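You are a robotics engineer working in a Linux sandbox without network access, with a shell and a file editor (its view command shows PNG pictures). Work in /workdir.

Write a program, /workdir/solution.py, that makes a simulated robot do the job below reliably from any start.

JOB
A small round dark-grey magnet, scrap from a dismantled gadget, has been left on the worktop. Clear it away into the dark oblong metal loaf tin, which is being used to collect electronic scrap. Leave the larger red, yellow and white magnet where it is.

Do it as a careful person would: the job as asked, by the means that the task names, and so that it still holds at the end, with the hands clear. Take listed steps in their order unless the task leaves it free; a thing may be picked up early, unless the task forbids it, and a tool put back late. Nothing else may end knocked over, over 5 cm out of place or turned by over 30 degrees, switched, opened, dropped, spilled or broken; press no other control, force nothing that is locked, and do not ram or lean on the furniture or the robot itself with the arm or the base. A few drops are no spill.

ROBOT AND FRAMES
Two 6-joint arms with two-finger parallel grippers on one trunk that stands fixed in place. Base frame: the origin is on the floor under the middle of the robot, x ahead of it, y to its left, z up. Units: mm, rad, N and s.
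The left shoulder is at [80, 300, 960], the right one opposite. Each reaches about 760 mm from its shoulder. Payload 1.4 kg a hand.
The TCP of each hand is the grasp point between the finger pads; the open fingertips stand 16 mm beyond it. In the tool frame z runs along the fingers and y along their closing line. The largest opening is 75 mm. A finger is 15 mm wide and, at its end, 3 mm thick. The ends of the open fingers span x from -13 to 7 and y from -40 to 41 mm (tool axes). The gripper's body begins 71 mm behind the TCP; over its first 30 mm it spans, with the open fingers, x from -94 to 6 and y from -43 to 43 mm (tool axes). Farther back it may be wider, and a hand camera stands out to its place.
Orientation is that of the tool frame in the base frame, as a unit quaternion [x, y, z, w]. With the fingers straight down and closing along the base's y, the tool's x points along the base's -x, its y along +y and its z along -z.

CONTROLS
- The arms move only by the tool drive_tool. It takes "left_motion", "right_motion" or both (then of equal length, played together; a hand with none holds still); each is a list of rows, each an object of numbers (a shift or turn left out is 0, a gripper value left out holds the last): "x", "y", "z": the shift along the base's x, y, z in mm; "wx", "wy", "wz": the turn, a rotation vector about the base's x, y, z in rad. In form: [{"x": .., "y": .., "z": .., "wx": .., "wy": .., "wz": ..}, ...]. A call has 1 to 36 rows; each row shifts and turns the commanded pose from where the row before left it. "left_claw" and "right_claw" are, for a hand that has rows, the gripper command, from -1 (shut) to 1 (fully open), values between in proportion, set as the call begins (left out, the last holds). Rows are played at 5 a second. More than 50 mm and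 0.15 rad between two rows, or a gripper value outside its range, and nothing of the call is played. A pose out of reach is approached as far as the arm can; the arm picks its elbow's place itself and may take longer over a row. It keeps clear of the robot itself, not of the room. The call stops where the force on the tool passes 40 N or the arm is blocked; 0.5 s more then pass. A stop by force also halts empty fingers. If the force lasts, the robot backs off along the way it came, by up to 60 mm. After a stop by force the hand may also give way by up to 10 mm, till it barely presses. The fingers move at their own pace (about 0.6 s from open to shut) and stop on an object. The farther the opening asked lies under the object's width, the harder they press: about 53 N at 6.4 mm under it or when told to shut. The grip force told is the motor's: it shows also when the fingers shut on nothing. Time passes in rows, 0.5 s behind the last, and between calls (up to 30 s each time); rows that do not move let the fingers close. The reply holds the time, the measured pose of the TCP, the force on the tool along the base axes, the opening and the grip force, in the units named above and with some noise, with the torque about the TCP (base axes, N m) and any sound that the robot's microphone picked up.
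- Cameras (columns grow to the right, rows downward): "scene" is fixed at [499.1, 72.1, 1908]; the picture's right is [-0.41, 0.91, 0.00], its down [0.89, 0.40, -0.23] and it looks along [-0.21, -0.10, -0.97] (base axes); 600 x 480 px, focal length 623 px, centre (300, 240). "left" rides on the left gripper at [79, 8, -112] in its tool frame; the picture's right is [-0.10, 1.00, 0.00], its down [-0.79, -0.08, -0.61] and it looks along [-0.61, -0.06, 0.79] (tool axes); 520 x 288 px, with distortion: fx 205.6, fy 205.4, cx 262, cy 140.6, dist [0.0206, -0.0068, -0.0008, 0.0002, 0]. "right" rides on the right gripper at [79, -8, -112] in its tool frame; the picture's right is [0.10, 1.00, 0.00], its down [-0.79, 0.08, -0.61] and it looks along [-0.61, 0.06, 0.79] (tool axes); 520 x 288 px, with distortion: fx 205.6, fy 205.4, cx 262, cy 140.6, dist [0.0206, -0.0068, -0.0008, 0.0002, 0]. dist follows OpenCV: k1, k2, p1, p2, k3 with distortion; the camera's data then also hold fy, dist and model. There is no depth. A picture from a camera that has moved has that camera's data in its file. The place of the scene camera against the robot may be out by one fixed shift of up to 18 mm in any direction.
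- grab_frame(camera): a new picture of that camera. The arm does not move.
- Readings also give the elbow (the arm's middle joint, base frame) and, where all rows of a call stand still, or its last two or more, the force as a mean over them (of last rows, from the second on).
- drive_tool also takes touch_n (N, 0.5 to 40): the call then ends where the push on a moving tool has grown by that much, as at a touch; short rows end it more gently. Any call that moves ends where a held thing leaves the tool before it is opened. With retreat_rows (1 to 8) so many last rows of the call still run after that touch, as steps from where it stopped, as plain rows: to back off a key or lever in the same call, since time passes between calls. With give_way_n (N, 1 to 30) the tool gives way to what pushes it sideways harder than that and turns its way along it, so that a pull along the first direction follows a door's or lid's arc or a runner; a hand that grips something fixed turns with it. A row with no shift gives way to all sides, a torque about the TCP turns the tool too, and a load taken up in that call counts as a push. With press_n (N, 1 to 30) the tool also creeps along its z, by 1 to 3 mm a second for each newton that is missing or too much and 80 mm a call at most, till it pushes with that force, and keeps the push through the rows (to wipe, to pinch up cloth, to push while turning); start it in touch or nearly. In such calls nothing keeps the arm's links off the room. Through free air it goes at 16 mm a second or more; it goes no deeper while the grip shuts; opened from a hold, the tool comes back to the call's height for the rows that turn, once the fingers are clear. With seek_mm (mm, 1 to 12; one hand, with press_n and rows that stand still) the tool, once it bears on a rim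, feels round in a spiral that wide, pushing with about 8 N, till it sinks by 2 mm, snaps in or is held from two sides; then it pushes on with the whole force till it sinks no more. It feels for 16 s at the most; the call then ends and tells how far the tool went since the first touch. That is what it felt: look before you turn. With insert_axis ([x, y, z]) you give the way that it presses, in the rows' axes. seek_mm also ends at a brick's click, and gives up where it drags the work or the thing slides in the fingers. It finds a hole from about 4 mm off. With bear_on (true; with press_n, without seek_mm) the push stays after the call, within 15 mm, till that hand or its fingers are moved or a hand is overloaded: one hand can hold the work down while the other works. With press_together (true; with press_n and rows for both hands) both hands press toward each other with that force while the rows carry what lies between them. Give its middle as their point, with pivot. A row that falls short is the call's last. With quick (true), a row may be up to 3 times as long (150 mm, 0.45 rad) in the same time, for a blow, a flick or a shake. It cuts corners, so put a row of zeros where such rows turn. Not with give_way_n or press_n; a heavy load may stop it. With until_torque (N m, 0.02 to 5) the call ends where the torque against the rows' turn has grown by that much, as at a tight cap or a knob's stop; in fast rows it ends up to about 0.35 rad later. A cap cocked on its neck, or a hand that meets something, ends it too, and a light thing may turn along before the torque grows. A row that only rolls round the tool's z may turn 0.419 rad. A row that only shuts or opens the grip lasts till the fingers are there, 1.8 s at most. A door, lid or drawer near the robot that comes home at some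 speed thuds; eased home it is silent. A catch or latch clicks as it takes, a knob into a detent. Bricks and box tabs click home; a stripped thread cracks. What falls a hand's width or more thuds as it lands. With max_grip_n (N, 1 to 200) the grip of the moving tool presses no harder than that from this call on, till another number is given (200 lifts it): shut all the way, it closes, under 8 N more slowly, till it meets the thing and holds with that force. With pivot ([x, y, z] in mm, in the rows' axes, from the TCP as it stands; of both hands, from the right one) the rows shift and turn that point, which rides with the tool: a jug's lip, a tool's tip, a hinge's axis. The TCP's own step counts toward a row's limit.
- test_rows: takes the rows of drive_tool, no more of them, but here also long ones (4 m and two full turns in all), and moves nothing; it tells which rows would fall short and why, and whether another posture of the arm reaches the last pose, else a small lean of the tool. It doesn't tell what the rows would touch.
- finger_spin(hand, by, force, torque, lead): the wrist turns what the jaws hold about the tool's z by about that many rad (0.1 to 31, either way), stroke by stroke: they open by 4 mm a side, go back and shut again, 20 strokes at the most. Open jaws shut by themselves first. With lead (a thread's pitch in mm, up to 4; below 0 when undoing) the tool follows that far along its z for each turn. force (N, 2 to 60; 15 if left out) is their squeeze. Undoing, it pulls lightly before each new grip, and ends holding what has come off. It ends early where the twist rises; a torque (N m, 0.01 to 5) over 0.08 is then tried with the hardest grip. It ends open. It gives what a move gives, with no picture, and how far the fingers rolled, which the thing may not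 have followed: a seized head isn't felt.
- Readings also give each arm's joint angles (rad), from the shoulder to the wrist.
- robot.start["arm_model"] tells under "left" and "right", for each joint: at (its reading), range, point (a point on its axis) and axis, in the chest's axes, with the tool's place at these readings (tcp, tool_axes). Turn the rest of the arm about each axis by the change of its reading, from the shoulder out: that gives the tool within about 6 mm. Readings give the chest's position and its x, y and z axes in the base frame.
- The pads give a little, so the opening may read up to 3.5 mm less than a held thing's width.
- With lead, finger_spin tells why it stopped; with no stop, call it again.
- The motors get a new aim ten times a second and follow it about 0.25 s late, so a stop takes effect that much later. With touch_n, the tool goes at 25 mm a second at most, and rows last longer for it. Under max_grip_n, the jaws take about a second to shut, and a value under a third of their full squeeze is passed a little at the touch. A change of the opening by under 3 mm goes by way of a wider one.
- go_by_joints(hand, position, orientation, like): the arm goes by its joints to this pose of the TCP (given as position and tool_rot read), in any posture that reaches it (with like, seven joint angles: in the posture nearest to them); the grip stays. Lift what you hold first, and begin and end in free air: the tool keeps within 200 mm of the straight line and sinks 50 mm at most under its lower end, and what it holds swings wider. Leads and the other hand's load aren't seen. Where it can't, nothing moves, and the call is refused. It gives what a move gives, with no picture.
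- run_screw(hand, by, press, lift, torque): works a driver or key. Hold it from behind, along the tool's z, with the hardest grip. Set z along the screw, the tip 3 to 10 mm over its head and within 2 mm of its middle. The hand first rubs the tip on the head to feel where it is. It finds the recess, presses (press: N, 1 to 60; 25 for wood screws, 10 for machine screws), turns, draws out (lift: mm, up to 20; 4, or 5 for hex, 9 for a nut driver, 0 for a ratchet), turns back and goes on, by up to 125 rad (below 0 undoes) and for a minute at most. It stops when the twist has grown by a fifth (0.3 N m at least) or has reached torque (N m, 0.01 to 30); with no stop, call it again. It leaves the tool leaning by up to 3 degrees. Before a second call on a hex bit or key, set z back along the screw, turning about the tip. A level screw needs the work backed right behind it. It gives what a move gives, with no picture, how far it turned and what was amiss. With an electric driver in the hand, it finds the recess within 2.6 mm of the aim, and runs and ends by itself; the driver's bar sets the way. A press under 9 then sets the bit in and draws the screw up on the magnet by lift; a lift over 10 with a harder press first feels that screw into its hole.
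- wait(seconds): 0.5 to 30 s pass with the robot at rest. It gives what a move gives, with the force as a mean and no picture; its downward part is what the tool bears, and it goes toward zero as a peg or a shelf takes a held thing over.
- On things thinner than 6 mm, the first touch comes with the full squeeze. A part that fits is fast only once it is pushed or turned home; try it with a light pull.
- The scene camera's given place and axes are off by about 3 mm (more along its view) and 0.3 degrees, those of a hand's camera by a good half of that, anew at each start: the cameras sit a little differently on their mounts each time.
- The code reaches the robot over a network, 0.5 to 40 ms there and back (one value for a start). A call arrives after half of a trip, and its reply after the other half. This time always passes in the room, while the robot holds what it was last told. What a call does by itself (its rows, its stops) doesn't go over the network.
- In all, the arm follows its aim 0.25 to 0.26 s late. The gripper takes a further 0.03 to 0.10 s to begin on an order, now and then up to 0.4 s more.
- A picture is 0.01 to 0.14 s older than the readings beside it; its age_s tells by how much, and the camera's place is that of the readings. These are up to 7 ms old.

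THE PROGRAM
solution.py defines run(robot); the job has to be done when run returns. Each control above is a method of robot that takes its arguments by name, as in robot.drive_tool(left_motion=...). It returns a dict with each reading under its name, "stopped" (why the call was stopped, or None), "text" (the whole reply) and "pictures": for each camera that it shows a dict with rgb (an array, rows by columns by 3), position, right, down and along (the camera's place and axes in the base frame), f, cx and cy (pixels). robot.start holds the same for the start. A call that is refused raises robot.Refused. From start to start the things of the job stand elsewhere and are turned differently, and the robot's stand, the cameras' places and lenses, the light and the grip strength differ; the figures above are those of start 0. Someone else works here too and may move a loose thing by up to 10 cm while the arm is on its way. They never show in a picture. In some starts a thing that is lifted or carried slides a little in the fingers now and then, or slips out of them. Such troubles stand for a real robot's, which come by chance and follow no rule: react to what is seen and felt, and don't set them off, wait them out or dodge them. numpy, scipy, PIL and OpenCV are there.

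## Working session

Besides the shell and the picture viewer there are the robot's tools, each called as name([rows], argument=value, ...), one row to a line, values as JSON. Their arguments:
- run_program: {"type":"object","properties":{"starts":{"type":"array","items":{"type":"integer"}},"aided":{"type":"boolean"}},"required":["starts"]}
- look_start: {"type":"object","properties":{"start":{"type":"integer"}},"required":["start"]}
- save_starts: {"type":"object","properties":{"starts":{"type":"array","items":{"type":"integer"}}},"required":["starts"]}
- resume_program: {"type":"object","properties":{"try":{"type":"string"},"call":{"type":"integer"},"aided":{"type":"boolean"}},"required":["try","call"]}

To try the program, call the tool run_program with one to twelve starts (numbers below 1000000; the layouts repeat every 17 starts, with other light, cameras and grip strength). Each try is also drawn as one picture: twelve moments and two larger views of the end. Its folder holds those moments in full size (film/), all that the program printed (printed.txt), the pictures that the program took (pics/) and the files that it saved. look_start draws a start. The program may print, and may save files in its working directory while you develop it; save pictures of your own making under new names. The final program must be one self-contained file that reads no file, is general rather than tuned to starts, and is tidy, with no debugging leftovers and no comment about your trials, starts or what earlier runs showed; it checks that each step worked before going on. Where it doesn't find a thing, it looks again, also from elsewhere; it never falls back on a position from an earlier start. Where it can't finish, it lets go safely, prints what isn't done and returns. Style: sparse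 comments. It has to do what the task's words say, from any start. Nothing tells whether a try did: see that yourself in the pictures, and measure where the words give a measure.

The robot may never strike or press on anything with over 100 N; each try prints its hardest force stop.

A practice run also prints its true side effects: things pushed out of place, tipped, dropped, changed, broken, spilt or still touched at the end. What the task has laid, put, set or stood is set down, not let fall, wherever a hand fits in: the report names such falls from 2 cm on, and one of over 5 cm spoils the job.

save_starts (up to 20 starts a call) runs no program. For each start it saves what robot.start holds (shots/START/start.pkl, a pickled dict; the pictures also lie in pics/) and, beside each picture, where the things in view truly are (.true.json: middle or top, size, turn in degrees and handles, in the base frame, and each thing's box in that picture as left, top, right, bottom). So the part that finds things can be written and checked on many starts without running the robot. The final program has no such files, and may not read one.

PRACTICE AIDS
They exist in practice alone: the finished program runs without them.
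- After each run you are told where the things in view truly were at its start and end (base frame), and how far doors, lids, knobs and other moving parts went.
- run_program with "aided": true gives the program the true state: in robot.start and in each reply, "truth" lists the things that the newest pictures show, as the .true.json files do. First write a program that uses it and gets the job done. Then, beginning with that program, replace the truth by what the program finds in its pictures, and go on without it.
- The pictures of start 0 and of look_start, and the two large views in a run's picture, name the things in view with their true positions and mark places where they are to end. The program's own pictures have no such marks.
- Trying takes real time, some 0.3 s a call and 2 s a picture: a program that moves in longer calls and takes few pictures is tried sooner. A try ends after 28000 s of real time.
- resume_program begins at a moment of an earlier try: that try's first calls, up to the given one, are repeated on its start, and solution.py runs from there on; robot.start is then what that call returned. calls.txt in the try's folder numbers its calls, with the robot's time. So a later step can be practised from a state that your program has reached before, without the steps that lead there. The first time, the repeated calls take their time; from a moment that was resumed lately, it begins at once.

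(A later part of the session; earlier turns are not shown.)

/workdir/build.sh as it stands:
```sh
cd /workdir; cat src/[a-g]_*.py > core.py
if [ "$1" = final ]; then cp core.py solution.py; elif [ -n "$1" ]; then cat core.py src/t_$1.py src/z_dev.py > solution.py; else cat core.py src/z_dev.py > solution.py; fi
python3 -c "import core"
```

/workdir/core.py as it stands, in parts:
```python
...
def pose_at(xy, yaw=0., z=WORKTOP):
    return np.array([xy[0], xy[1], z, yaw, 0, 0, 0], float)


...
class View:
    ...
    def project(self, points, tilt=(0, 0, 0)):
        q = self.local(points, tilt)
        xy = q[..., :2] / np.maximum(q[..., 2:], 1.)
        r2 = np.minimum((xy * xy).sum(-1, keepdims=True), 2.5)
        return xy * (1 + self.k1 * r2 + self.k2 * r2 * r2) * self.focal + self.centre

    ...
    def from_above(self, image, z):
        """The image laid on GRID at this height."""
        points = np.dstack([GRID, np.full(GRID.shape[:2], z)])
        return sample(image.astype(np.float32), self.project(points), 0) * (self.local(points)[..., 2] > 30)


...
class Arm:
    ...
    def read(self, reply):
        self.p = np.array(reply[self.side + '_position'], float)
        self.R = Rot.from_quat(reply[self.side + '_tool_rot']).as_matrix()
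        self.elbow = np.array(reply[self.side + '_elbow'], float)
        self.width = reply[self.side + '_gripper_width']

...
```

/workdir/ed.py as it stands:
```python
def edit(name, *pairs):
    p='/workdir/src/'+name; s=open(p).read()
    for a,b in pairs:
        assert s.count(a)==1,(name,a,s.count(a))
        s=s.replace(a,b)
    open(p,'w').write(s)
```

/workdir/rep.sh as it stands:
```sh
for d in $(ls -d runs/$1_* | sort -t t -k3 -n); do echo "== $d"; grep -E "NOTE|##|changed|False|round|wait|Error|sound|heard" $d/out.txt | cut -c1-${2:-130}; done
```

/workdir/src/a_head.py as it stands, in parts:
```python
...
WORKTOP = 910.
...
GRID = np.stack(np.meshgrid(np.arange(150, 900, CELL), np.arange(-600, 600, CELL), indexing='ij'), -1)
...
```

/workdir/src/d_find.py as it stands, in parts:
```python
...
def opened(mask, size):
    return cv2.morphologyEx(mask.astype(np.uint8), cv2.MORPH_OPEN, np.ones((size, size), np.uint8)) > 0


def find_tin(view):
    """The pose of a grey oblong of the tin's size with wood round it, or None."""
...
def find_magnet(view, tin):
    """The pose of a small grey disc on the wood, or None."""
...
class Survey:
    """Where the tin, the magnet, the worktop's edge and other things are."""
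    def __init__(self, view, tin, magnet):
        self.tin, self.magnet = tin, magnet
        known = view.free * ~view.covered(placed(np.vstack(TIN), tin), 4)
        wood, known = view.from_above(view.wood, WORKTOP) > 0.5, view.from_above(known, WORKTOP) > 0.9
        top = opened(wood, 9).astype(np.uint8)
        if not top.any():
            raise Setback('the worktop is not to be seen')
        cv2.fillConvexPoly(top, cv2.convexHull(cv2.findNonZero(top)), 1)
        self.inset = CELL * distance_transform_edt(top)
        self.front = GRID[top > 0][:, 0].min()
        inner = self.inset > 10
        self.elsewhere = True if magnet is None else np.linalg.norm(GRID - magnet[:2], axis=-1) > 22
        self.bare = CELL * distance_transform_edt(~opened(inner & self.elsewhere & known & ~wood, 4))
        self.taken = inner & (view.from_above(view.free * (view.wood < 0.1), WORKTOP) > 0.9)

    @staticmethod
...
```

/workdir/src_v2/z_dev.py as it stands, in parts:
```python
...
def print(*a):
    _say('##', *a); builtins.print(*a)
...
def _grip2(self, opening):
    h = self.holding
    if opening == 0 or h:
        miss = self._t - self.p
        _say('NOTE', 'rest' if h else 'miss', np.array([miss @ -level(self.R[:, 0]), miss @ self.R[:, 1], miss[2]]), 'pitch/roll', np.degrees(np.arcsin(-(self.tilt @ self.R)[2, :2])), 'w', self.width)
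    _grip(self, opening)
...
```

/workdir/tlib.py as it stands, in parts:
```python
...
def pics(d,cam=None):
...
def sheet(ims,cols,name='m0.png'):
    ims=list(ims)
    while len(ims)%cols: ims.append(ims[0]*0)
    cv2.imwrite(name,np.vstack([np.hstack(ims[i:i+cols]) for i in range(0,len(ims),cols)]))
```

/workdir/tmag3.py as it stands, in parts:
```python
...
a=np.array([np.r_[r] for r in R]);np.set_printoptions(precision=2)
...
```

```bash
cd /workdir && sh rep.sh 017 110 | grep -v "fit tin False" | tr '\n' '|' | sed 's/==/\n/g; s/pitch\/roll//g; s/  */ /g' | cut -c1-420; echo; grep -E "fit mag True|changed|##" runs/017_start52/out.txt | cut -c1-80 | head -20; echo; grep -E -A4 "NOTE miss" runs/016_start37/out.txt | cut -c1-130 | head -20;  grep -E "fit tin True.* 910\. \]" runs/016_start37/out.txt | cut -c1-80
```

```text
 runs/017_start51|NOTE miss [ 3.3 0.6 -2.3] [27.7 0.5] w 43.90|NOTE rest [-0.1 -2.6 -2.5] [34.2 -1. ] w 19.50| round 0.0324|## Done: the small magnet lies in the tin.|
 runs/017_start52| changed 180.00|## Setback: something on the worktop has been moved.|NOTE miss [ 0.4 0.9 -2.1] [27. 1.2] w 43.60|NOTE rest [-0.4 -0.3 -2.1] [36.6 0.5] w 20.10| round 0.0307|## Done: the small magnet lies in the tin.|
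 runs/017_start53|NOTE miss [-0.3 1.7 -0.3] [46.1 1.3] w 44.10|NOTE rest [-0. -0.1 -1.6] [38.8 -8.9] w 19.90| round 0.0343|## Done: the small magnet lies in the tin.|
 runs/017_start54|NOTE miss [ 0.6 -2. -3.1] [38.3 -0.1] w 43.50|NOTE rest [-0.8 -1. -4.2] [39.4 -9.2] w 20.20| round 0.0338|## Done: the small magnet lies in the tin.|
 runs/017_start55|NOTE miss [-0.2 1.7 -1.4] [42.4 -1.1] w 44.00|NOTE rest [ 1.3 0.2 -0.7] [28.4 0.2] w 19.60|NOTE miss [ 1.2 0.2 -1.9] [28.1 0.6] w 43.50|NOTE rest [-1.5 0.6 -1.5] [28.9 0.5] w 19.80| round 0.0253|## Done: the small magnet lies in the tin.|
 runs/017_start56|NOTE miss [ 1. 1.8 -2.2] [31. 1.] w 43.70|NOTE rest [-2.7 2.1 -3. ] [40.1 9.1] w 19.30| round 0.0230|## Done: the small magnet lies in the tin.|
 runs/017_start57| fit mag False 0.83 0.33 [ 474.7 -170.4 912.7] [ 0. -1.7 -1. 2.7] sd [1.2 1.6 1.1 0. 1.4 1.2 1.1]| fit flip False 0.54 2.05 [ 474.7 -170.4 912.7] [ 0. -1.7 -1. 2.7] sd [1.2 1.6 1.1 0. 1.4 1.2 1.1]| fit mag False 0.83 0.21 [ 474.7 -170.4 912.7] [ 0. -1.7 -1. 2.7] sd [4.2 4.3 4.1 0. 1.8 1.6 1.6]| fit flip False 0.63 0.54 [ 474.7 -170.4 912.7] [ 0. -1.7 -1. 2.7] sd [4.2 4.3 4.1 0. 1.8 1.6 1.6]|NOTE mis
 runs/017_start58|NOTE miss [-1. -1.7 -2.5] [34.1 0.7] w 43.30|NOTE rest [-1.9 1.9 -3.5] [36.3 7.7] w 20.20| round 0.0434|## Done: the small magnet lies in the tin.|
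 runs/017_start59|NOTE miss [ 0.5 0.7 -0.5] [27.5 0.5] w 44.30|NOTE rest [-2.3 1.5 -1.6] [36.4 9. ] w 19.00| round 0.0268|## Done: the small magnet lies in the tin.|
 runs/017_start60|NOTE miss [ 2. 0.2 -1. ] [27.2 0.5] w 43.90|NOTE rest [-0.4 -1.8 -1.8] [37.4 -9.7] w 19.70| round 0.0304|## Done: the small magnet lies in the tin.|
 runs/017_start61|NOTE miss [ 3. -1.4 -1.8] [27.6 1.2] w 44.00|NOTE rest [-1.8 -1. -1.6] [33.9 -1.3] w 19.40| round 0.0316|## Done: the small magnet lies in the tin.|
 runs/017_start62|NOTE miss [-0.2 -0.2 -2.5] [36.8 0.4] w 43.70|NOTE rest [-4. 2.8 -2.9] [38.4 9.4] w 19.70| round 0.0388|## Done: the small magnet lies in the tin.|

   fit mag True 1.00 0.32 [ 585.2 -140.5  910. ] [0. 0. 0. 0.] sd [0.5 0.4 0.  2
   changed 180.00
## Setback: something on the worktop has been moved.
   fit mag True 1.00 0.33 [ 585.2 -140.5  910. ] [0. 0. 0. 0.] sd [0.5 0.4 0.  2
   fit mag True 1.00 0.56 [ 582.2 -143.1  913.8] [-0.  -0.2  0.6  0.3] sd [6.2 7
   fit mag True 1.00 1.52 [ 583.4 -152.1  913.8] [-0.  -1.   0.6 -3.4] sd [3.6 4
   fit mag True 1.00 0.65 [ 584.7 -154.6  914.2] [ 0.  -2.   0.3 -3.2] sd [2.4 2
   fit mag True 1.00 0.47 [ 584.9 -155.1  913.2] [-0.  -2.5  0.3 -3.1] sd [1.5 1
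   fit mag True 1.00 0.69 [ 585.1 -155.4  912.5] [-0.  -2.9  0.4 -3. ] sd [1.2 0
   fit mag True 1.00 0.36 [ 585.3 -155.   912.1] [ 0.  -3.1  0.2 -2.9] sd [1.1 0
## Done: the small magnet lies in the tin.

NOTE miss [-0.1  0.1  0.1] pitch/roll [27.8  0. ] w 43.90
  16 60.70 l d [0. 0. 0.] err [ 1.1 -0.8 -3.9] p [499.4 173.9 973. ] F [-0.6  1.4  0.2] w 12.90 
  17 61.60 l d [0. 0. 0.] err [ 0.  -0.1  0. ] p [499.4 173.8 973. ] F [-1.5  2.2 -0.5] w 12.80 
  18 65.10 l d [-29.7  29.7   0. ] err [  8.  -12.    2.1] p [477.7 191.5 975.1] F [ 2.7 -2.1 -0.2] w 11.50 
  19 66.20 l d [0. 0. 0.] err [-8.6 10.2 -6.1] p [469.1 201.7 969. ] F [-0.3  0.2 -1.1] w 43.90 
--
NOTE miss [-0.7 -0.1  0.4] pitch/roll [27.7 -0.1] w 43.90
  37 93.60 l d [0. 0. 0.] err [ 1.  -0.3 -0.6] p [479.3 188.  976.1] F [-4.3  1.2  0.1] w 12.60 
  38 94.50 l d [0. 0. 0.] err [0.1 0.  0. ] p [479.4 188.  976.1] F [-3.4  0.1  0.7] w 12.60 
  39 97.50 l d [ 0. 42.  0.] err [  2.9 -18.1  -0.6] p [482.3 211.9 975.5] F [ 4.4 -2.6  3.2] w 11.10 
  40 98.60 l d [0. 0. 0.] err [-1.  14.1 -4.4] p [481.3 226.  971.1] F [ 0.6 -1.1  0.5] w 44.30 
--
NOTE miss [-0.2 -1.  -3.3] pitch/roll [47.9 -0.4] w 44.50
  64 131.10 r d [0. 0. 0.] err [ 5.1  0.6 -0.4] p [533.6 -54.  932.3] F [-5.6 -2.7  2.4] w 20.00 
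  65 132.00 r d [0. 0. 0.] err [0. 0. 0.] p [533.6 -54.  932.3] F [-5.4 -2.   2.7] w 20.00 
  66 133.50 r d [ 0.  0. 28.] err [ -5.5  -0.9 -14.7] p [528.1 -54.9 945.6] F [-7.1 -1.3 -2.3] w 20.00 
  67 135.70 r d [-33.7 -17.5  84.4] err [  0.2   1.6 -12. ] p [ 494.6  -70.8 1018. ] F [ 0.2  0.1 -3. ] w 20.00 
--
NOTE miss [-1.   1.   0.1] pitch/roll [27.3 -0.2] w 44.20
  104 187.50 l d [0. 0. 0.] err [-0.2  0.4 -2.4] p [480.6 205.7 974.5] F [-1.9  1.3 -0.8] w 12.90 
   fit tin True 0.81 1.05 [464.4  71.8 910. ] [77.6 -0.  -0.   0. ] sd [0.2 0.4 
   fit tin True 0.90 0.37 [449.1  79.1 910. ] [80.6  0.  -0.   0. ] sd [0.2 0.6 
   fit tin True 0.82 0.28 [451.1  99.9 910. ] [80.  0. -0.  0.] sd [0.2 0.4 0.  
   fit tin True 0.82 0.28 [451.1  99.9 910. ] [80.  0. -0.  0.] sd [0.2 0.4 0.  
   fit tin True 0.87 0.96 [463.4  61.9 910. ] [77.8 -0.  -0.  -0. ] sd [0.2 0.6 
```

```bash
cd /workdir && cat > tchg.py <<'E'
from tlib import *
import sys
S=pics(sys.argv[1],'scene');a,b=S[int(sys.argv[2])],S[int(sys.argv[3])]
v=a.view();tin=find_tin(v);m=find_magnet(v,tin);s=Survey(v,pose_at(tin,tin[3]),pose_at(m))
w=b.view();k=opened(s.taken&(w.from_above(w.wood,WORKTOP)>0.8),2)
ims=[p.pic['rgb'][...,::-1].copy() for p in (a,b)]
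for xy in GRID[k]:
    uv=w.project(np.r_[xy,WORKTOP]).round().astype(int);ims[1][uv[1],uv[0]]=(255,0,255)
print(GRID[k].min(0),GRID[k].max(0))
sheet(ims,2)
E
python3 tchg.py runs/017_start52 0 1; grep -hE "changed" runs/0{08,12,17}_*/out.txt | awk '{printf "%d ",$2}'
```

```text
[ 370. -420.] [ 390. -408.]
16 10764 8512 180 
```

View /workdir/m0.png

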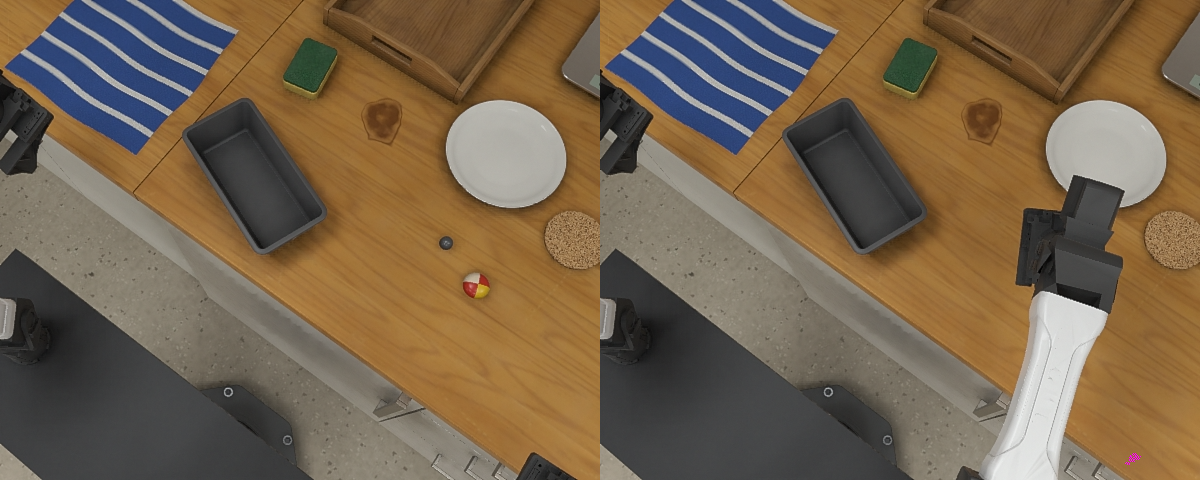

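```bash
cd /workdir && python3 - <<'E'
from ed import edit
edit('d_find.py',("""        self.taken = inner & (view.from_above(view.free * (view.wood < 0.1), WORKTOP) > 0.9)
""","""        well_free = cv2.erode(view.free, np.ones((25, 25), np.uint8))
        self.taken = inner & (view.from_above(well_free * (view.wood < 0.1), WORKTOP) > 0.9)
"""))
E
sh build.sh; python3 tchg.py runs/017_start52 0 1 2>&1 | tail -1; python3 tchg.py runs/012_start37 0 3 2>&1 | tail -1
```

```text
ValueError: zero-size array to reduction operation minimum which has no identity
[466.  16.] [608. 274.]
```

run_program(starts=[63,64,65,66,67,1003,1004,1005,1006,1007,1008,1009])

```text
start 63: the program ran to its end; ended at 79 s after 53 calls; force stops 0; side effects: none; picture: runs/018_start63/film.png
truly, at the start (base frame, mm): fridge magnet middle [617.0, -180.0, 916.0], turned 157.0 degrees; loaf tin middle [494.0, 76.0, 945.0], turned 141.0 degrees; fridge magnet middle [550.0, -230.0, 916.0], turned -180.0 degrees; dish cloth middle [549.0, 509.0, 911.0]; sponge middle [710.0, 210.0, 926.0]; coaster middle [710.0, -320.0, 913.0], turned -180.0 degrees
truly, at the end (base frame, mm): fridge magnet middle [470.0, 127.0, 920.0], turned -162.0 degrees; loaf tin middle [493.0, 75.0, 945.0], turned 141.0 degrees; dish cloth middle [549.0, 509.0, 911.0]; fridge magnet middle [550.0, -230.0, 916.0], turned -180.0 degrees
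truly, parts that move: kitchen scale tare button slides from 0 (shut) to 2 (open) mm: -0 at the start, -0 to -0 on the way, -0 at the end; left top drawer slides from 0 (shut) to 420 (open) mm: 0 at the start, 0 to 0 on the way, 0 at the end
Done: the small magnet lies in the tin.

start 64: the program ran to its end; ended at 127 s after 91 calls; force stops 0; side effects: none; picture: runs/018_start64/film.png
truly, at the start (base frame, mm): fridge magnet middle [564.0, 9.0, 916.0], turned 142.0 degrees; loaf tin middle [550.0, 110.0, 945.0], turned -180.0 degrees; fridge magnet middle [550.0, -230.0, 916.0], turned -180.0 degrees; dish cloth middle [549.0, 509.0, 911.0]; sponge middle [710.0, 210.0, 926.0]; coaster middle [710.0, -320.0, 913.0], turned -180.0 degrees
truly, at the end (base frame, mm): fridge magnet middle [511.0, 100.0, 921.0], turned 61.0 degrees; loaf tin middle [550.0, 110.0, 945.0], turned -180.0 degrees; fridge magnet middle [550.0, -230.0, 916.0], turned -180.0 degrees
Done: the small magnet lies in the tin.

start 65: the program ran to its end; ended at 79 s after 54 calls; force stops 0; side effects: none; picture: runs/018_start65/film.png
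truly, at the start (base frame, mm): fridge magnet middle [630.0, -77.0, 916.0], turned -117.0 degrees; loaf tin middle [465.0, 159.0, 945.0], turned 85.0 degrees; fridge magnet middle [550.0, -280.0, 916.0], turned -180.0 degrees; dish cloth middle [549.0, 459.0, 911.0]; sponge middle [710.0, 160.0, 926.0]; coaster middle [710.0, -370.0, 913.0], turned -180.0 degrees
truly, at the end (base frame, mm): fridge magnet middle [489.0, 128.0, 920.0], turned -129.0 degrees; loaf tin middle [464.0, 158.0, 945.0], turned 85.0 degrees; dish cloth middle [549.0, 459.0, 911.0]; fridge magnet middle [550.0, -280.0, 916.0], turned -180.0 degrees
truly, parts that move: kitchen scale tare button slides from 0 (shut) to 2 (open) mm: -0 at the start, -0 to -0 on the way, -0 at the end
Done: the small magnet lies in the tin.

start 66: the program ran to its end; ended at 135 s after 96 calls; force stops 0; side effects: none; picture: runs/018_start66/film.png
truly, at the start (base frame, mm): fridge magnet middle [619.0, -101.0, 916.0], turned -132.0 degrees; loaf tin middle [515.0, 177.0, 945.0], turned -109.0 degrees; fridge magnet middle [600.0, -230.0, 916.0], turned -180.0 degrees; dish cloth middle [599.0, 509.0, 911.0]; left top drawer middle [622.0, -585.0, 761.0], slid to 0.0 (shut 0.0, open 420.0)
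truly, at the end (base frame, mm): fridge magnet middle [527.0, 178.0, 920.0], turned -96.0 degrees; loaf tin middle [514.0, 177.0, 945.0], turned -109.0 degrees; dish cloth middle [599.0, 509.0, 911.0]; fridge magnet middle [600.0, -230.0, 916.0], turned -180.0 degrees
truly, parts that move: left top drawer slides from 0 (shut) to 420 (open) mm: 0 at the start, 0 to 0 on the way, 0 at the end
Done: the small magnet lies in the tin.

start 67: the program ran to its end; ended at 73 s after 54 calls; force stops 0; side effects: none; picture: runs/018_start67/film.png
truly, at the start (base frame, mm): fridge magnet middle [627.0, -52.0, 916.0], turned -107.0 degrees; loaf tin middle [466.0, 66.0, 945.0], turned -58.0 degrees; fridge magnet middle [550.0, -280.0, 916.0], turned -180.0 degrees; dish cloth middle [549.0, 459.0, 911.0]; sponge middle [710.0, 160.0, 926.0]; coaster middle [710.0, -370.0, 913.0], turned -180.0 degrees
truly, at the end (base frame, mm): fridge magnet middle [508.0, 32.0, 920.0], turned -119.0 degrees; loaf tin middle [466.0, 66.0, 945.0], turned -58.0 degrees; dish cloth middle [549.0, 459.0, 911.0]; fridge magnet middle [550.0, -280.0, 916.0], turned -180.0 degrees
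Done: the small magnet lies in the tin.

start 1003: the program ran to its end; ended at 69 s after 52 calls; force stops 0; side effects: none; picture: runs/018_start1003/film.png
truly, at the start (base frame, mm): fridge magnet middle [388.0, -70.0, 916.0], turned 9.0 degrees; loaf tin middle [389.0, 141.0, 945.0], turned 90.0 degrees; dish cloth middle [499.0, 509.0, 911.0]; fridge magnet middle [500.0, -230.0, 916.0], turned -180.0 degrees; sponge middle [660.0, 210.0, 926.0]; left top drawer middle [522.0, -585.0, 761.0], slid to 0.0 (shut 0.0, open 420.0); teaspoon middle [660.0, -480.0, 917.0], turned -165.0 degrees
truly, at the end (base frame, mm): fridge magnet middle [405.0, 101.0, 920.0], turned -23.0 degrees; loaf tin middle [389.0, 140.0, 945.0], turned 90.0 degrees; dish cloth middle [499.0, 509.0, 911.0]; fridge magnet middle [500.0, -230.0, 916.0], turned -180.0 degrees; teaspoon middle [660.0, -480.0, 917.0], turned -165.0 degrees; left top drawer middle [522.0, -585.0, 761.0], slid to 0.0 (shut 0.0, open 420.0); coaster middle [660.0, -320.0, 913.0], turned -180.0 degrees
truly, parts that move: left top drawer slides from 0 (shut) to 420 (open) mm: 0 at the start, 0 to 0 on the way, 0 at the end
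Done: the small magnet lies in the tin.

start 1004: the program ran to its end; ended at 77 s after 56 calls; force stops 0; side effects: none; picture: runs/018_start1004/film.png
truly, at the start (base frame, mm): fridge magnet middle [582.0, -154.0, 916.0], turned 1.0 degrees; loaf tin middle [475.0, 152.0, 945.0], turned 68.0 degrees; fridge magnet middle [550.0, -230.0, 916.0], turned -180.0 degrees; dish cloth middle [549.0, 509.0, 911.0]; sponge middle [710.0, 210.0, 926.0]; coaster middle [710.0, -320.0, 913.0], turned -180.0 degrees; left top drawer middle [572.0, -585.0, 761.0], slid to 0.0 (shut 0.0, open 420.0)
truly, at the end (base frame, mm): fridge magnet middle [459.0, 108.0, 920.0], turned 48.0 degrees; loaf tin middle [475.0, 152.0, 945.0], turned 69.0 degrees; dish cloth middle [549.0, 509.0, 911.0]; fridge magnet middle [550.0, -230.0, 916.0], turned -180.0 degrees
truly, parts that move: left top drawer slides from 0 (shut) to 420 (open) mm: 0 at the start, 0 to 0 on the way, 0 at the end; kitchen scale tare button slides from 0 (shut) to 2 (open) mm: -0 at the start, -0 to -0 on the way, -0 at the end
Done: the small magnet lies in the tin.

start 1005: the program ran to its end; ended at 80 s after 55 calls; force stops 0; side effects: none; picture: runs/018_start1005/film.png
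truly, at the start (base frame, mm): fridge magnet middle [621.0, -175.0, 916.0], turned 103.0 degrees; loaf tin middle [532.0, 103.0, 945.0], turned 78.0 degrees; fridge magnet middle [600.0, -230.0, 916.0], turned -180.0 degrees; dish cloth middle [599.0, 509.0, 911.0]; left top drawer middle [622.0, -585.0, 761.0], slid to 0.0 (shut 0.0, open 420.0)
truly, at the end (base frame, mm): fridge magnet middle [542.0, 69.0, 920.0], turned 49.0 degrees; loaf tin middle [531.0, 101.0, 945.0], turned 78.0 degrees; dish cloth middle [599.0, 509.0, 911.0]; fridge magnet middle [600.0, -230.0, 916.0], turned -180.0 degrees
truly, parts that move: left top drawer slides from 0 (shut) to 420 (open) mm: 0 at the start, 0 to 0 on the way, 0 at the end
Done: the small magnet lies in the tin.

start 1006: the program ran to its end; ended at 80 s after 52 calls; force stops 0; side effects: none; picture: runs/018_start1006/film.png
truly, at the start (base frame, mm): fridge magnet middle [529.0, -52.0, 916.0], turned -175.0 degrees; loaf tin middle [485.0, 127.0, 945.0], turned -108.0 degrees; fridge magnet middle [550.0, -280.0, 916.0], turned -180.0 degrees; dish cloth middle [549.0, 459.0, 911.0]; sponge middle [710.0, 160.0, 926.0]
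truly, at the end (base frame, mm): fridge magnet middle [493.0, 92.0, 920.0], turned 103.0 degrees; loaf tin middle [484.0, 126.0, 945.0], turned -108.0 degrees; dish cloth middle [549.0, 459.0, 911.0]; fridge magnet middle [550.0, -280.0, 916.0], turned -180.0 degrees
Done: the small magnet lies in the tin.

start 1007: the program ran to its end; ended at 128 s after 93 calls; force stops 0; side effects: none; picture: runs/018_start1007/film.png
truly, at the start (base frame, mm): fridge magnet middle [646.0, -82.0, 916.0], turned -137.0 degrees; loaf tin middle [553.0, 211.0, 945.0], turned -85.0 degrees; fridge magnet middle [600.0, -230.0, 916.0], turned -180.0 degrees; dish cloth middle [599.0, 509.0, 911.0]; left top drawer middle [622.0, -585.0, 761.0], slid to 0.0 (shut 0.0, open 420.0)
truly, at the end (base frame, mm): fridge magnet middle [565.0, 263.0, 920.0], turned -73.0 degrees; loaf tin middle [552.0, 214.0, 945.0], turned -85.0 degrees; dish cloth middle [599.0, 509.0, 911.0]; fridge magnet middle [600.0, -230.0, 916.0], turned -180.0 degrees
truly, parts that move: left top drawer slides from 0 (shut) to 420 (open) mm: 0 at the start, 0 to 0 on the way, 0 at the end; kitchen scale tare button slides from 0 (shut) to 2 (open) mm: -0 at the start, -0 to -0 on the way, -0 at the end; pantry cupboard door turns from 0 (shut) to 100 (open) degrees: 0 at the start, 0 to 0 on the way, 0 at the end
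Done: the small magnet lies in the tin.

start 1008: the program ran to its end; ended at 79 s after 56 calls; force stops 0; side effects: none; picture: runs/018_start1008/film.png
truly, at the start (base frame, mm): fridge magnet middle [592.0, -130.0, 916.0], turned 124.0 degrees; loaf tin middle [459.0, 174.0, 945.0], turned 20.0 degrees; fridge magnet middle [550.0, -230.0, 916.0], turned -180.0 degrees; dish cloth middle [549.0, 509.0, 911.0]; coaster middle [710.0, -320.0, 913.0], turned -180.0 degrees
truly, at the end (base frame, mm): fridge magnet middle [421.0, 159.0, 920.0], turned 125.0 degrees; loaf tin middle [459.0, 174.0, 945.0], turned 20.0 degrees; dish cloth middle [549.0, 509.0, 911.0]; fridge magnet middle [550.0, -230.0, 916.0], turned -180.0 degrees
truly, parts that move: kitchen scale tare button slides from 0 (shut) to 2 (open) mm: -0 at the start, -0 to -0 on the way, -0 at the end
Done: the small magnet lies in the tin.

start 1009: the program ran to its end; ended at 118 s after 78 calls; force stops 0; side effects: none; picture: runs/018_start1009/film.png
truly, at the start (base frame, mm): fridge magnet middle [473.0, -171.0, 916.0], turned -31.0 degrees; loaf tin middle [514.0, -32.0, 945.0], turned 18.0 degrees; fridge magnet middle [550.0, -230.0, 916.0], turned -180.0 degrees; dish cloth middle [549.0, 509.0, 911.0]; sponge middle [710.0, 210.0, 926.0]; coaster middle [710.0, -320.0, 913.0], turned -180.0 degrees
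truly, at the end (base frame, mm): fridge magnet middle [536.0, -73.0, 920.0], turned -83.0 degrees; loaf tin middle [569.0, -53.0, 945.0], turned 20.0 degrees; dish cloth middle [549.0, 509.0, 911.0]; fridge magnet middle [550.0, -230.0, 916.0], turned -180.0 degrees
truly, parts that move: left top drawer slides from 0 (shut) to 420 (open) mm: 0 at the start, 0 to 0 on the way, 0 at the end
Setback: something on the worktop has been moved.
Setback: something on the worktop has been moved.
Done: the small magnet lies in the tin.
```

```bash
cd /workdir && for s in 64 1009; do echo == $s; grep -E "NOTE|##|changed|False|round|wait|sound|heard|fit tin True.* 910\. \]|fit (mag|flip) True.* 910\. \]|fit flip True" runs/018_start$s/out.txt | grep -v "fit tin False" | cut -c1-100; done; grep -hE "^  [0-9]+ " runs/01[78]_*/out.txt | grep -E "reach|sound|heard|stop" | cut -c1-220 | head
```

```text
== 64
   fit tin True 0.98 0.26 [542.5 108.9 910. ] [-0.1 -0.  -0.  -0. ] sd [0.4 0.2 0.  0.2 0.  0.  0. ]
   fit mag True 1.00 0.12 [555.9   9.5 910. ] [-0.  0. -0.  0.] sd [0.4 0.4 0.  2.8 0.  0.  0. ]
   fit mag False 0.72 0.92 [565.6   4.2 905.7] [ 0.   1.  -1.6 -1. ] sd [1.3 1.9 1.2 0.  1.4 1.2 2.3
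   fit flip False 0.41 2.33 [565.6   4.2 905.7] [ 0.   1.  -1.6 -1. ] sd [1.3 1.9 1.2 0.  1.4 1.2 2.
   fit mag False 0.72 0.27 [565.6   4.2 905.7] [ 0.   1.  -1.6 -1. ] sd [4.2 4.4 4.2 0.  1.8 1.6 2.5
   fit flip False 0.64 0.76 [565.6   4.2 905.7] [ 0.   1.  -1.6 -1. ] sd [4.2 4.4 4.2 0.  1.8 1.6 2.
NOTE miss [ 1.7 -1.1 -2.1] pitch/roll [44.   0.5] w 44.10
NOTE rest [ 1.6 -0.  -7.1] pitch/roll [28.   0.4] w 19.00
   fit tin True 0.99 0.27 [542.5 109.  910. ] [-0.1 -0.  -0.  -0. ] sd [0.4 0.2 0.  0.2 0.  0.  0. ]
   fit mag True 1.00 0.35 [423.7 -65.3 910. ] [ 0.  0. -0.  0.] sd [0.4 0.5 0.  2.8 0.  0.  0. ]
NOTE miss [-0.9  1.7 -1.7] pitch/roll [27.9 -1.5] w 43.60
NOTE rest [-0.4  0.4 -0.6] pitch/roll [30.1 -9. ] w 20.20
   fit tin True 0.98 0.22 [542.3 108.8 910. ] [-0.1 -0.  -0.  -0. ] sd [0.4 0.2 0.  0.2 0.  0.  0. ]
   round 0.0344
## Done: the small magnet lies in the tin.
== 1009
   fit tin True 0.85 1.05 [516.8 -30.1 910. ] [18.4  0.   0.  -0. ] sd [0.4 0.3 0.  0.2 0.  0.  0. ]
   fit mag True 1.00 0.09 [ 476.3 -167.8  910. ] [-0. -0.  0. -0.] sd [0.4 0.4 0.  2.8 0.  0.  0. ]
   changed 14840.00
## Setback: something on the worktop has been moved.
   fit tin True 0.83 1.16 [566.4 -56.6 910. ] [21. -0.  0. -0.] sd [0.4 0.3 0.  0.2 0.  0.  0. ]
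   fit mag False 0.74 1.09 [ 658. -490.  910.] [0. 0. 0. 0.] sd [4.  4.  0.  2.9 0.  0.  0. ]
   fit flip False 0.63 0.74 [ 658. -490.  910.] [0. 0. 0. 0.] sd [4.  4.  0.  2.9 0.  0.  0. ]
   round 0.0006
   round 0.0000
NOTE miss [ 2.5 -0.3 -0.2] pitch/roll [23.4  0.9] w 44.00
   changed 196.00
## Setback: something on the worktop has been moved.
   fit tin True 0.85 0.92 [570.5 -51.6 910. ] [20.4  0.  -0.   0. ] sd [0.4 0.3 0.  0.2 0.  0.  0. ]
NOTE rest [ 0.1 -0.4 -0.1] pitch/roll [26.7  7.8] w 19.70
   fit tin True 0.87 0.67 [570.9 -50.5 910. ] [20.1  0.  -0.   0. ] sd [0.4 0.3 0.  0.2 0.  0.  0. ]
   round 0.0296
## Done: the small magnet lies in the tin.
  32 46.50 r d [ -6.9 159.7  11.5] err [ 1.9 -8.1 15.1] p [ 475.    10.  1046.2] F [-1.  -2.1  1.5] w 19.70  right hand out of reach, approached as far as the arm can: row 13 (row 13: the arm can't take that pose from th
  28 36.70 l d [-91.7 228.1  14.4] err [ 2.1 -6.4  7. ] p [ 362.4  267.1 1039.6] F [-2.  -2.8 -2.3] w 19.50  left hand out of reach, approached as far as the arm can: row 9 (row 9: joint 4 at its end (1 is at the shoulde
```

View /workdir/runs/018_start1009/film.png

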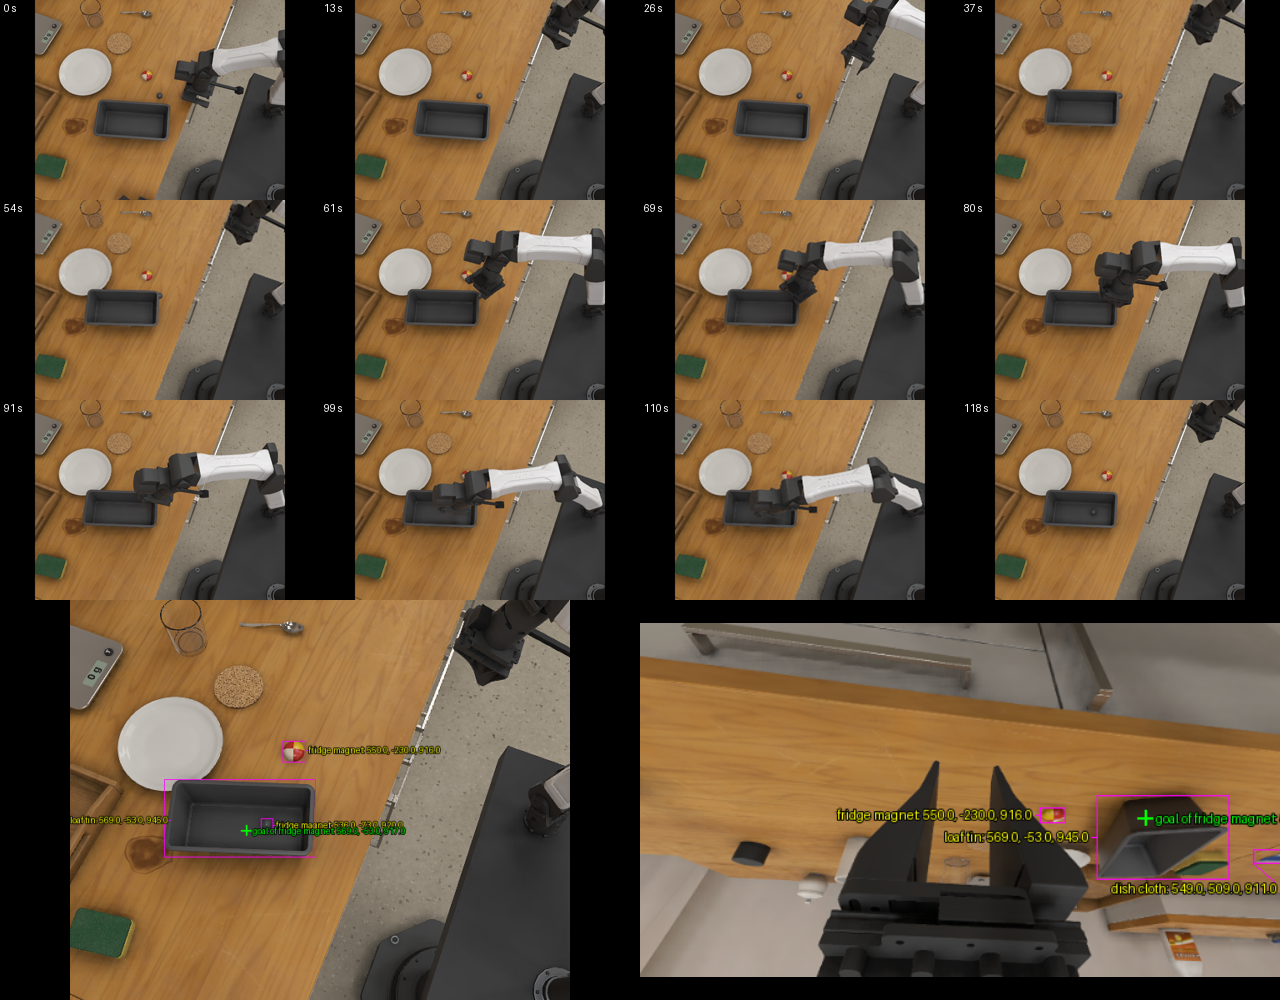

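```bash
cd /workdir && awk 'length>120{print FILENAME":"FNR": "length": "$0}' src/[a-g]_*.py; python3 - <<'E'
import re,ast
s=open('/workdir/core.py').read();t=ast.parse(s)
names=set()
for n in ast.walk(t):
    if isinstance(n,(ast.FunctionDef,ast.ClassDef)): names.add(n.name)
    if isinstance(n,ast.Name) and isinstance(n.ctx,ast.Store): names.add(n.id)
    if isinstance(n,ast.Attribute) and isinstance(n.ctx,ast.Store): names.add(n.attr)
    if isinstance(n,ast.alias): names.add(n.asname or n.name)
print([n for n in names if len(re.findall(r'\b%s\b'%n,s))<2])
E
python3 -m pyflakes core.py 2>&1 | head; grep -n -B1 -A1 "^# " core.py | head -50; wc -l core.py
```

```text
src/c_view.py:6: 125:     return cv2.remap(image, rows, None, cv2.INTER_LINEAR, borderValue=[outside] * 4).reshape(uv.shape[:-1] + image.shape[2:])
src/c_view.py:23: 124:         self.pivot, self.sigma, self.range = (carrier.p, LOOKOUT_SIGMA, 430) if carrier else (self.eye, SCENE_SIGMA, np.inf)
src/c_view.py:31: 122:         self.wood = ramp(b / r, 0.68, 0.52) * ramp(g / r, 0.4, 0.5) * ramp(g / r, 0.92, 0.84) * ramp(r / level, 0.15, 0.3)
src/c_view.py:114: 122:     return (np.concatenate([getattr(part, name)[part.keep] for part in parts]) for name in ('points', 'normals', 'sense'))
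src/d_find.py:90: 121:         return map_coordinates(field, np.moveaxis((points[..., :2] - GRID[0, 0]) / CELL, -1, 0), order=1, mode='nearest')
src/e_plan.py:124: 122:     return best_of(plan(arm, survey, placed(np.array(wall), survey.tin), PICK_OPENING, near, shifts=(0, overdrawn(shift)),
src/f_arm.py:33: 126:         parts = [finger, finger * [1, -1, 1], np.array([(x, y, z) for x in (14, -90) for y in (-50, 50) for z in (-50, -95)])]
['run']
python3.13: No module named pyflakes
48-
49:# Shapes. A pose is x, y, z of a thing's foot, its yaw, and the error of the hand's read orientation.
50-
--
94-
95:# Pictures
96-
--
307-
308:# Finding things
309-
--
408-
409:# Planning
410-
--
587-
588:# Moving
589-
--
700-
701:# The job
702-
967 core.py
```

run_program(starts=[2010,2011,2012,2013,2014,2015,2016,2017,2018,2019,2020,2021])

```text
start 2010: the program ran to its end; ended at 131 s after 95 calls; force stops 0; side effects: none; picture: runs/019_start2010/film.png
truly, at the start (base frame, mm): fridge magnet middle [646.0, -82.0, 916.0], turned -137.0 degrees; loaf tin middle [553.0, 211.0, 945.0], turned -85.0 degrees; fridge magnet middle [600.0, -230.0, 916.0], turned -180.0 degrees; dish cloth middle [599.0, 509.0, 911.0]; left top drawer middle [622.0, -585.0, 761.0], slid to 0.0 (shut 0.0, open 420.0)
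truly, at the end (base frame, mm): fridge magnet middle [566.0, 171.0, 920.0], turned -76.0 degrees; loaf tin middle [553.0, 211.0, 945.0], turned -85.0 degrees; dish cloth middle [599.0, 509.0, 911.0]; fridge magnet middle [600.0, -230.0, 916.0], turned -180.0 degrees
truly, parts that move: left top drawer slides from 0 (shut) to 420 (open) mm: 0 at the start, 0 to 0 on the way, 0 at the end
Done: the small magnet lies in the tin.

start 2011: the program ran to its end; ended at 130 s after 94 calls; force stops 0; side effects: none; picture: runs/019_start2011/film.png
truly, at the start (base frame, mm): fridge magnet middle [592.0, -130.0, 916.0], turned 124.0 degrees; loaf tin middle [459.0, 174.0, 945.0], turned 20.0 degrees; fridge magnet middle [550.0, -230.0, 916.0], turned -180.0 degrees; dish cloth middle [549.0, 509.0, 911.0]; coaster middle [710.0, -320.0, 913.0], turned -180.0 degrees
truly, at the end (base frame, mm): fridge magnet middle [501.0, 179.0, 920.0], turned 107.0 degrees; loaf tin middle [459.0, 174.0, 945.0], turned 20.0 degrees; dish cloth middle [549.0, 509.0, 911.0]; fridge magnet middle [550.0, -230.0, 916.0], turned -180.0 degrees
truly, parts that move: kitchen scale tare button slides from 0 (shut) to 2 (open) mm: -0 at the start, -0 to -0 on the way, -0 at the end; pantry cupboard door turns from 0 (shut) to 100 (open) degrees: 0 at the start, 0 to 0 on the way, 0 at the end
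Done: the small magnet lies in the tin.

start 2012: the program ran to its end; ended at 80 s after 55 calls; force stops 0; side effects: none; picture: runs/019_start2012/film.png
truly, at the start (base frame, mm): fridge magnet middle [473.0, -171.0, 916.0], turned -31.0 degrees; loaf tin middle [514.0, -32.0, 945.0], turned 18.0 degrees; fridge magnet middle [550.0, -230.0, 916.0], turned -180.0 degrees; dish cloth middle [549.0, 509.0, 911.0]; sponge middle [710.0, 210.0, 926.0]; coaster middle [710.0, -320.0, 913.0], turned -180.0 degrees; left top drawer middle [572.0, -585.0, 761.0], slid to 0.0 (shut 0.0, open 420.0)
truly, at the end (base frame, mm): fridge magnet middle [477.0, -32.0, 920.0], turned 4.0 degrees; loaf tin middle [514.0, -32.0, 945.0], turned 18.0 degrees; dish cloth middle [549.0, 509.0, 911.0]; fridge magnet middle [550.0, -230.0, 916.0], turned -180.0 degrees
truly, parts that move: left top drawer slides from 0 (shut) to 420 (open) mm: 0 at the start, 0 to 0 on the way, 0 at the end
Done: the small magnet lies in the tin.

start 2013: the program ran to its end; ended at 80 s after 56 calls; force stops 0; side effects: none; picture: runs/019_start2013/film.png
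truly, at the start (base frame, mm): fridge magnet middle [460.0, -119.0, 916.0], turned -177.0 degrees; loaf tin middle [593.0, 35.0, 945.0], turned 99.0 degrees; fridge magnet middle [600.0, -230.0, 916.0], turned -180.0 degrees; dish cloth middle [599.0, 509.0, 911.0]; left top drawer middle [622.0, -585.0, 761.0], slid to 0.0 (shut 0.0, open 420.0)
truly, at the end (base frame, mm): fridge magnet middle [608.0, 68.0, 920.0], turned -129.0 degrees; loaf tin middle [592.0, 35.0, 945.0], turned 99.0 degrees; dish cloth middle [599.0, 509.0, 911.0]; fridge magnet middle [600.0, -230.0, 916.0], turned -180.0 degrees
truly, parts that move: left top drawer slides from 0 (shut) to 420 (open) mm: 0 at the start, 0 to 0 on the way, 0 at the end
Done: the small magnet lies in the tin.

start 2014: the program ran to its end; ended at 65 s after 50 calls; force stops 0; side effects: none; picture: runs/019_start2014/film.png
truly, at the start (base frame, mm): fridge magnet middle [412.0, -200.0, 916.0], turned 46.0 degrees; loaf tin middle [574.0, 15.0, 945.0], turned 2.0 degrees; dish cloth middle [499.0, 459.0, 911.0]; fridge magnet middle [500.0, -280.0, 916.0], turned -180.0 degrees; sponge middle [660.0, 160.0, 926.0]; teaspoon middle [660.0, -530.0, 917.0], turned -165.0 degrees; left top drawer middle [522.0, -635.0, 761.0], slid to 0.0 (shut 0.0, open 420.0)
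truly, at the end (base frame, mm): fridge magnet middle [545.0, 35.0, 920.0], turned 111.0 degrees; loaf tin middle [573.0, 15.0, 945.0], turned 2.0 degrees; dish cloth middle [499.0, 459.0, 911.0]; fridge magnet middle [500.0, -280.0, 916.0], turned -180.0 degrees; teaspoon middle [660.0, -530.0, 917.0], turned -165.0 degrees; coaster middle [660.0, -370.0, 913.0], turned -180.0 degrees; left top drawer middle [522.0, -635.0, 761.0], slid to 0.0 (shut 0.0, open 420.0)
truly, parts that move: left top drawer slides from 0 (shut) to 420 (open) mm: 0 at the start, 0 to 0 on the way, 0 at the end
Done: the small magnet lies in the tin.

start 2015: the program ran to its end; ended at 77 s after 54 calls; force stops 0; side effects: none; picture: runs/019_start2015/film.png
truly, at the start (base frame, mm): fridge magnet middle [521.0, -119.0, 916.0], turned -169.0 degrees; loaf tin middle [512.0, 90.0, 945.0], turned -110.0 degrees; fridge magnet middle [600.0, -180.0, 916.0], turned -180.0 degrees; dish cloth middle [599.0, 559.0, 911.0]; left top drawer middle [622.0, -535.0, 761.0], slid to 0.0 (shut 0.0, open 420.0)
truly, at the end (base frame, mm): fridge magnet middle [518.0, 54.0, 920.0], turned 177.0 degrees; loaf tin middle [512.0, 89.0, 945.0], turned -110.0 degrees; dish cloth middle [599.0, 559.0, 911.0]; fridge magnet middle [600.0, -180.0, 916.0], turned -180.0 degrees
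truly, parts that move: left top drawer slides from 0 (shut) to 420 (open) mm: 0 at the start, 0 to 0 on the way, 0 at the end
Done: the small magnet lies in the tin.

start 2016: the program ran to its end; ended at 64 s after 52 calls; force stops 0; side effects: none; picture: runs/019_start2016/film.png
truly, at the start (base frame, mm): fridge magnet middle [478.0, 22.0, 916.0], turned 112.0 degrees; loaf tin middle [400.0, 238.0, 945.0], turned 0.0 degrees; fridge magnet middle [500.0, -180.0, 916.0], turned -180.0 degrees; dish cloth middle [499.0, 559.0, 911.0]; coaster middle [660.0, -270.0, 913.0], turned -180.0 degrees; left top drawer middle [522.0, -535.0, 761.0], slid to 0.0 (shut 0.0, open 420.0)
truly, at the end (base frame, mm): fridge magnet middle [371.0, 228.0, 920.0], turned 56.0 degrees; loaf tin middle [400.0, 238.0, 945.0], turned 0.0 degrees; dish cloth middle [499.0, 559.0, 911.0]; fridge magnet middle [500.0, -180.0, 916.0], turned -180.0 degrees; teaspoon middle [660.0, -430.0, 917.0], turned -165.0 degrees; left top drawer middle [522.0, -535.0, 761.0], slid to 0.0 (shut 0.0, open 420.0); sponge middle [660.0, 260.0, 926.0]
truly, parts that move: left top drawer slides from 0 (shut) to 420 (open) mm: 0 at the start, 0 to 0 on the way, 0 at the end
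Done: the small magnet lies in the tin.

start 2017: the program ran to its end; ended at 75 s after 54 calls; force stops 0; side effects: none; picture: runs/019_start2017/film.png
truly, at the start (base frame, mm): fridge magnet middle [577.0, -4.0, 916.0], turned -141.0 degrees; loaf tin middle [479.0, 145.0, 945.0], turned -4.0 degrees; fridge magnet middle [550.0, -230.0, 916.0], turned -180.0 degrees; dish cloth middle [549.0, 509.0, 911.0]; coaster middle [710.0, -320.0, 913.0], turned -180.0 degrees
truly, at the end (base frame, mm): fridge magnet middle [435.0, 144.0, 920.0], turned 129.0 degrees; loaf tin middle [479.0, 145.0, 945.0], turned -4.0 degrees; dish cloth middle [549.0, 509.0, 911.0]; fridge magnet middle [550.0, -230.0, 916.0], turned -180.0 degrees; teaspoon middle [710.0, -480.0, 917.0], turned -165.0 degrees
Done: the small magnet lies in the tin.

start 2018: the program ran to its end; ended at 82 s after 57 calls; force stops 0; side effects: none; picture: runs/019_start2018/film.png
truly, at the start (base frame, mm): fridge magnet middle [617.0, -180.0, 916.0], turned 157.0 degrees; loaf tin middle [494.0, 76.0, 945.0], turned 141.0 degrees; fridge magnet middle [550.0, -230.0, 916.0], turned -180.0 degrees; dish cloth middle [549.0, 509.0, 911.0]; sponge middle [710.0, 210.0, 926.0]; coaster middle [710.0, -320.0, 913.0], turned -180.0 degrees
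truly, at the end (base frame, mm): fridge magnet middle [466.0, 124.0, 920.0], turned -163.0 degrees; loaf tin middle [492.0, 73.0, 945.0], turned 142.0 degrees; dish cloth middle [549.0, 509.0, 911.0]; fridge magnet middle [550.0, -230.0, 916.0], turned -180.0 degrees
Done: the small magnet lies in the tin.

start 2019: the program ran to its end; ended at 75 s after 53 calls; force stops 0; side effects: none; picture: runs/019_start2019/film.png
truly, at the start (base frame, mm): fridge magnet middle [564.0, 9.0, 916.0], turned 142.0 degrees; loaf tin middle [550.0, 110.0, 945.0], turned -180.0 degrees; fridge magnet middle [550.0, -230.0, 916.0], turned -180.0 degrees; dish cloth middle [549.0, 509.0, 911.0]; sponge middle [710.0, 210.0, 926.0]; coaster middle [710.0, -320.0, 913.0], turned -180.0 degrees
truly, at the end (base frame, mm): fridge magnet middle [506.0, 134.0, 920.0], turned 151.0 degrees; loaf tin middle [547.0, 109.0, 945.0], turned 180.0 degrees; dish cloth middle [549.0, 509.0, 911.0]; fridge magnet middle [550.0, -230.0, 916.0], turned -180.0 degrees
Done: the small magnet lies in the tin.

start 2020: the program ran to its end; ended at 79 s after 55 calls; force stops 0; side effects: none; picture: runs/019_start2020/film.png
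truly, at the start (base frame, mm): fridge magnet middle [630.0, -77.0, 916.0], turned -117.0 degrees; loaf tin middle [465.0, 159.0, 945.0], turned 85.0 degrees; fridge magnet middle [550.0, -280.0, 916.0], turned -180.0 degrees; dish cloth middle [549.0, 459.0, 911.0]; sponge middle [710.0, 160.0, 926.0]
truly, at the end (base frame, mm): fridge magnet middle [483.0, 126.0, 920.0], turned -128.0 degrees; loaf tin middle [465.0, 158.0, 945.0], turned 85.0 degrees; dish cloth middle [549.0, 459.0, 911.0]; fridge magnet middle [550.0, -280.0, 916.0], turned -180.0 degrees
truly, parts that move: kitchen scale tare button slides from 0 (shut) to 2 (open) mm: -0 at the start, -0 to -0 on the way, -0 at the end
Done: the small magnet lies in the tin.

start 2021: the program ran to its end; ended at 126 s after 94 calls; force stops 0; side effects: none; picture: runs/019_start2021/film.png
truly, at the start (base frame, mm): fridge magnet middle [619.0, -101.0, 916.0], turned -132.0 degrees; loaf tin middle [515.0, 177.0, 945.0], turned -109.0 degrees; fridge magnet middle [600.0, -230.0, 916.0], turned -180.0 degrees; dish cloth middle [599.0, 509.0, 911.0]; left top drawer middle [622.0, -585.0, 761.0], slid to 0.0 (shut 0.0, open 420.0)
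truly, at the end (base frame, mm): fridge magnet middle [544.0, 222.0, 920.0], turned -96.0 degrees; loaf tin middle [515.0, 177.0, 945.0], turned -109.0 degrees; dish cloth middle [599.0, 509.0, 911.0]; fridge magnet middle [600.0, -230.0, 916.0], turned -180.0 degrees
truly, parts that move: left top drawer slides from 0 (shut) to 420 (open) mm: 0 at the start, 0 to 0 on the way, 0 at the end
Done: the small magnet lies in the tin.
```

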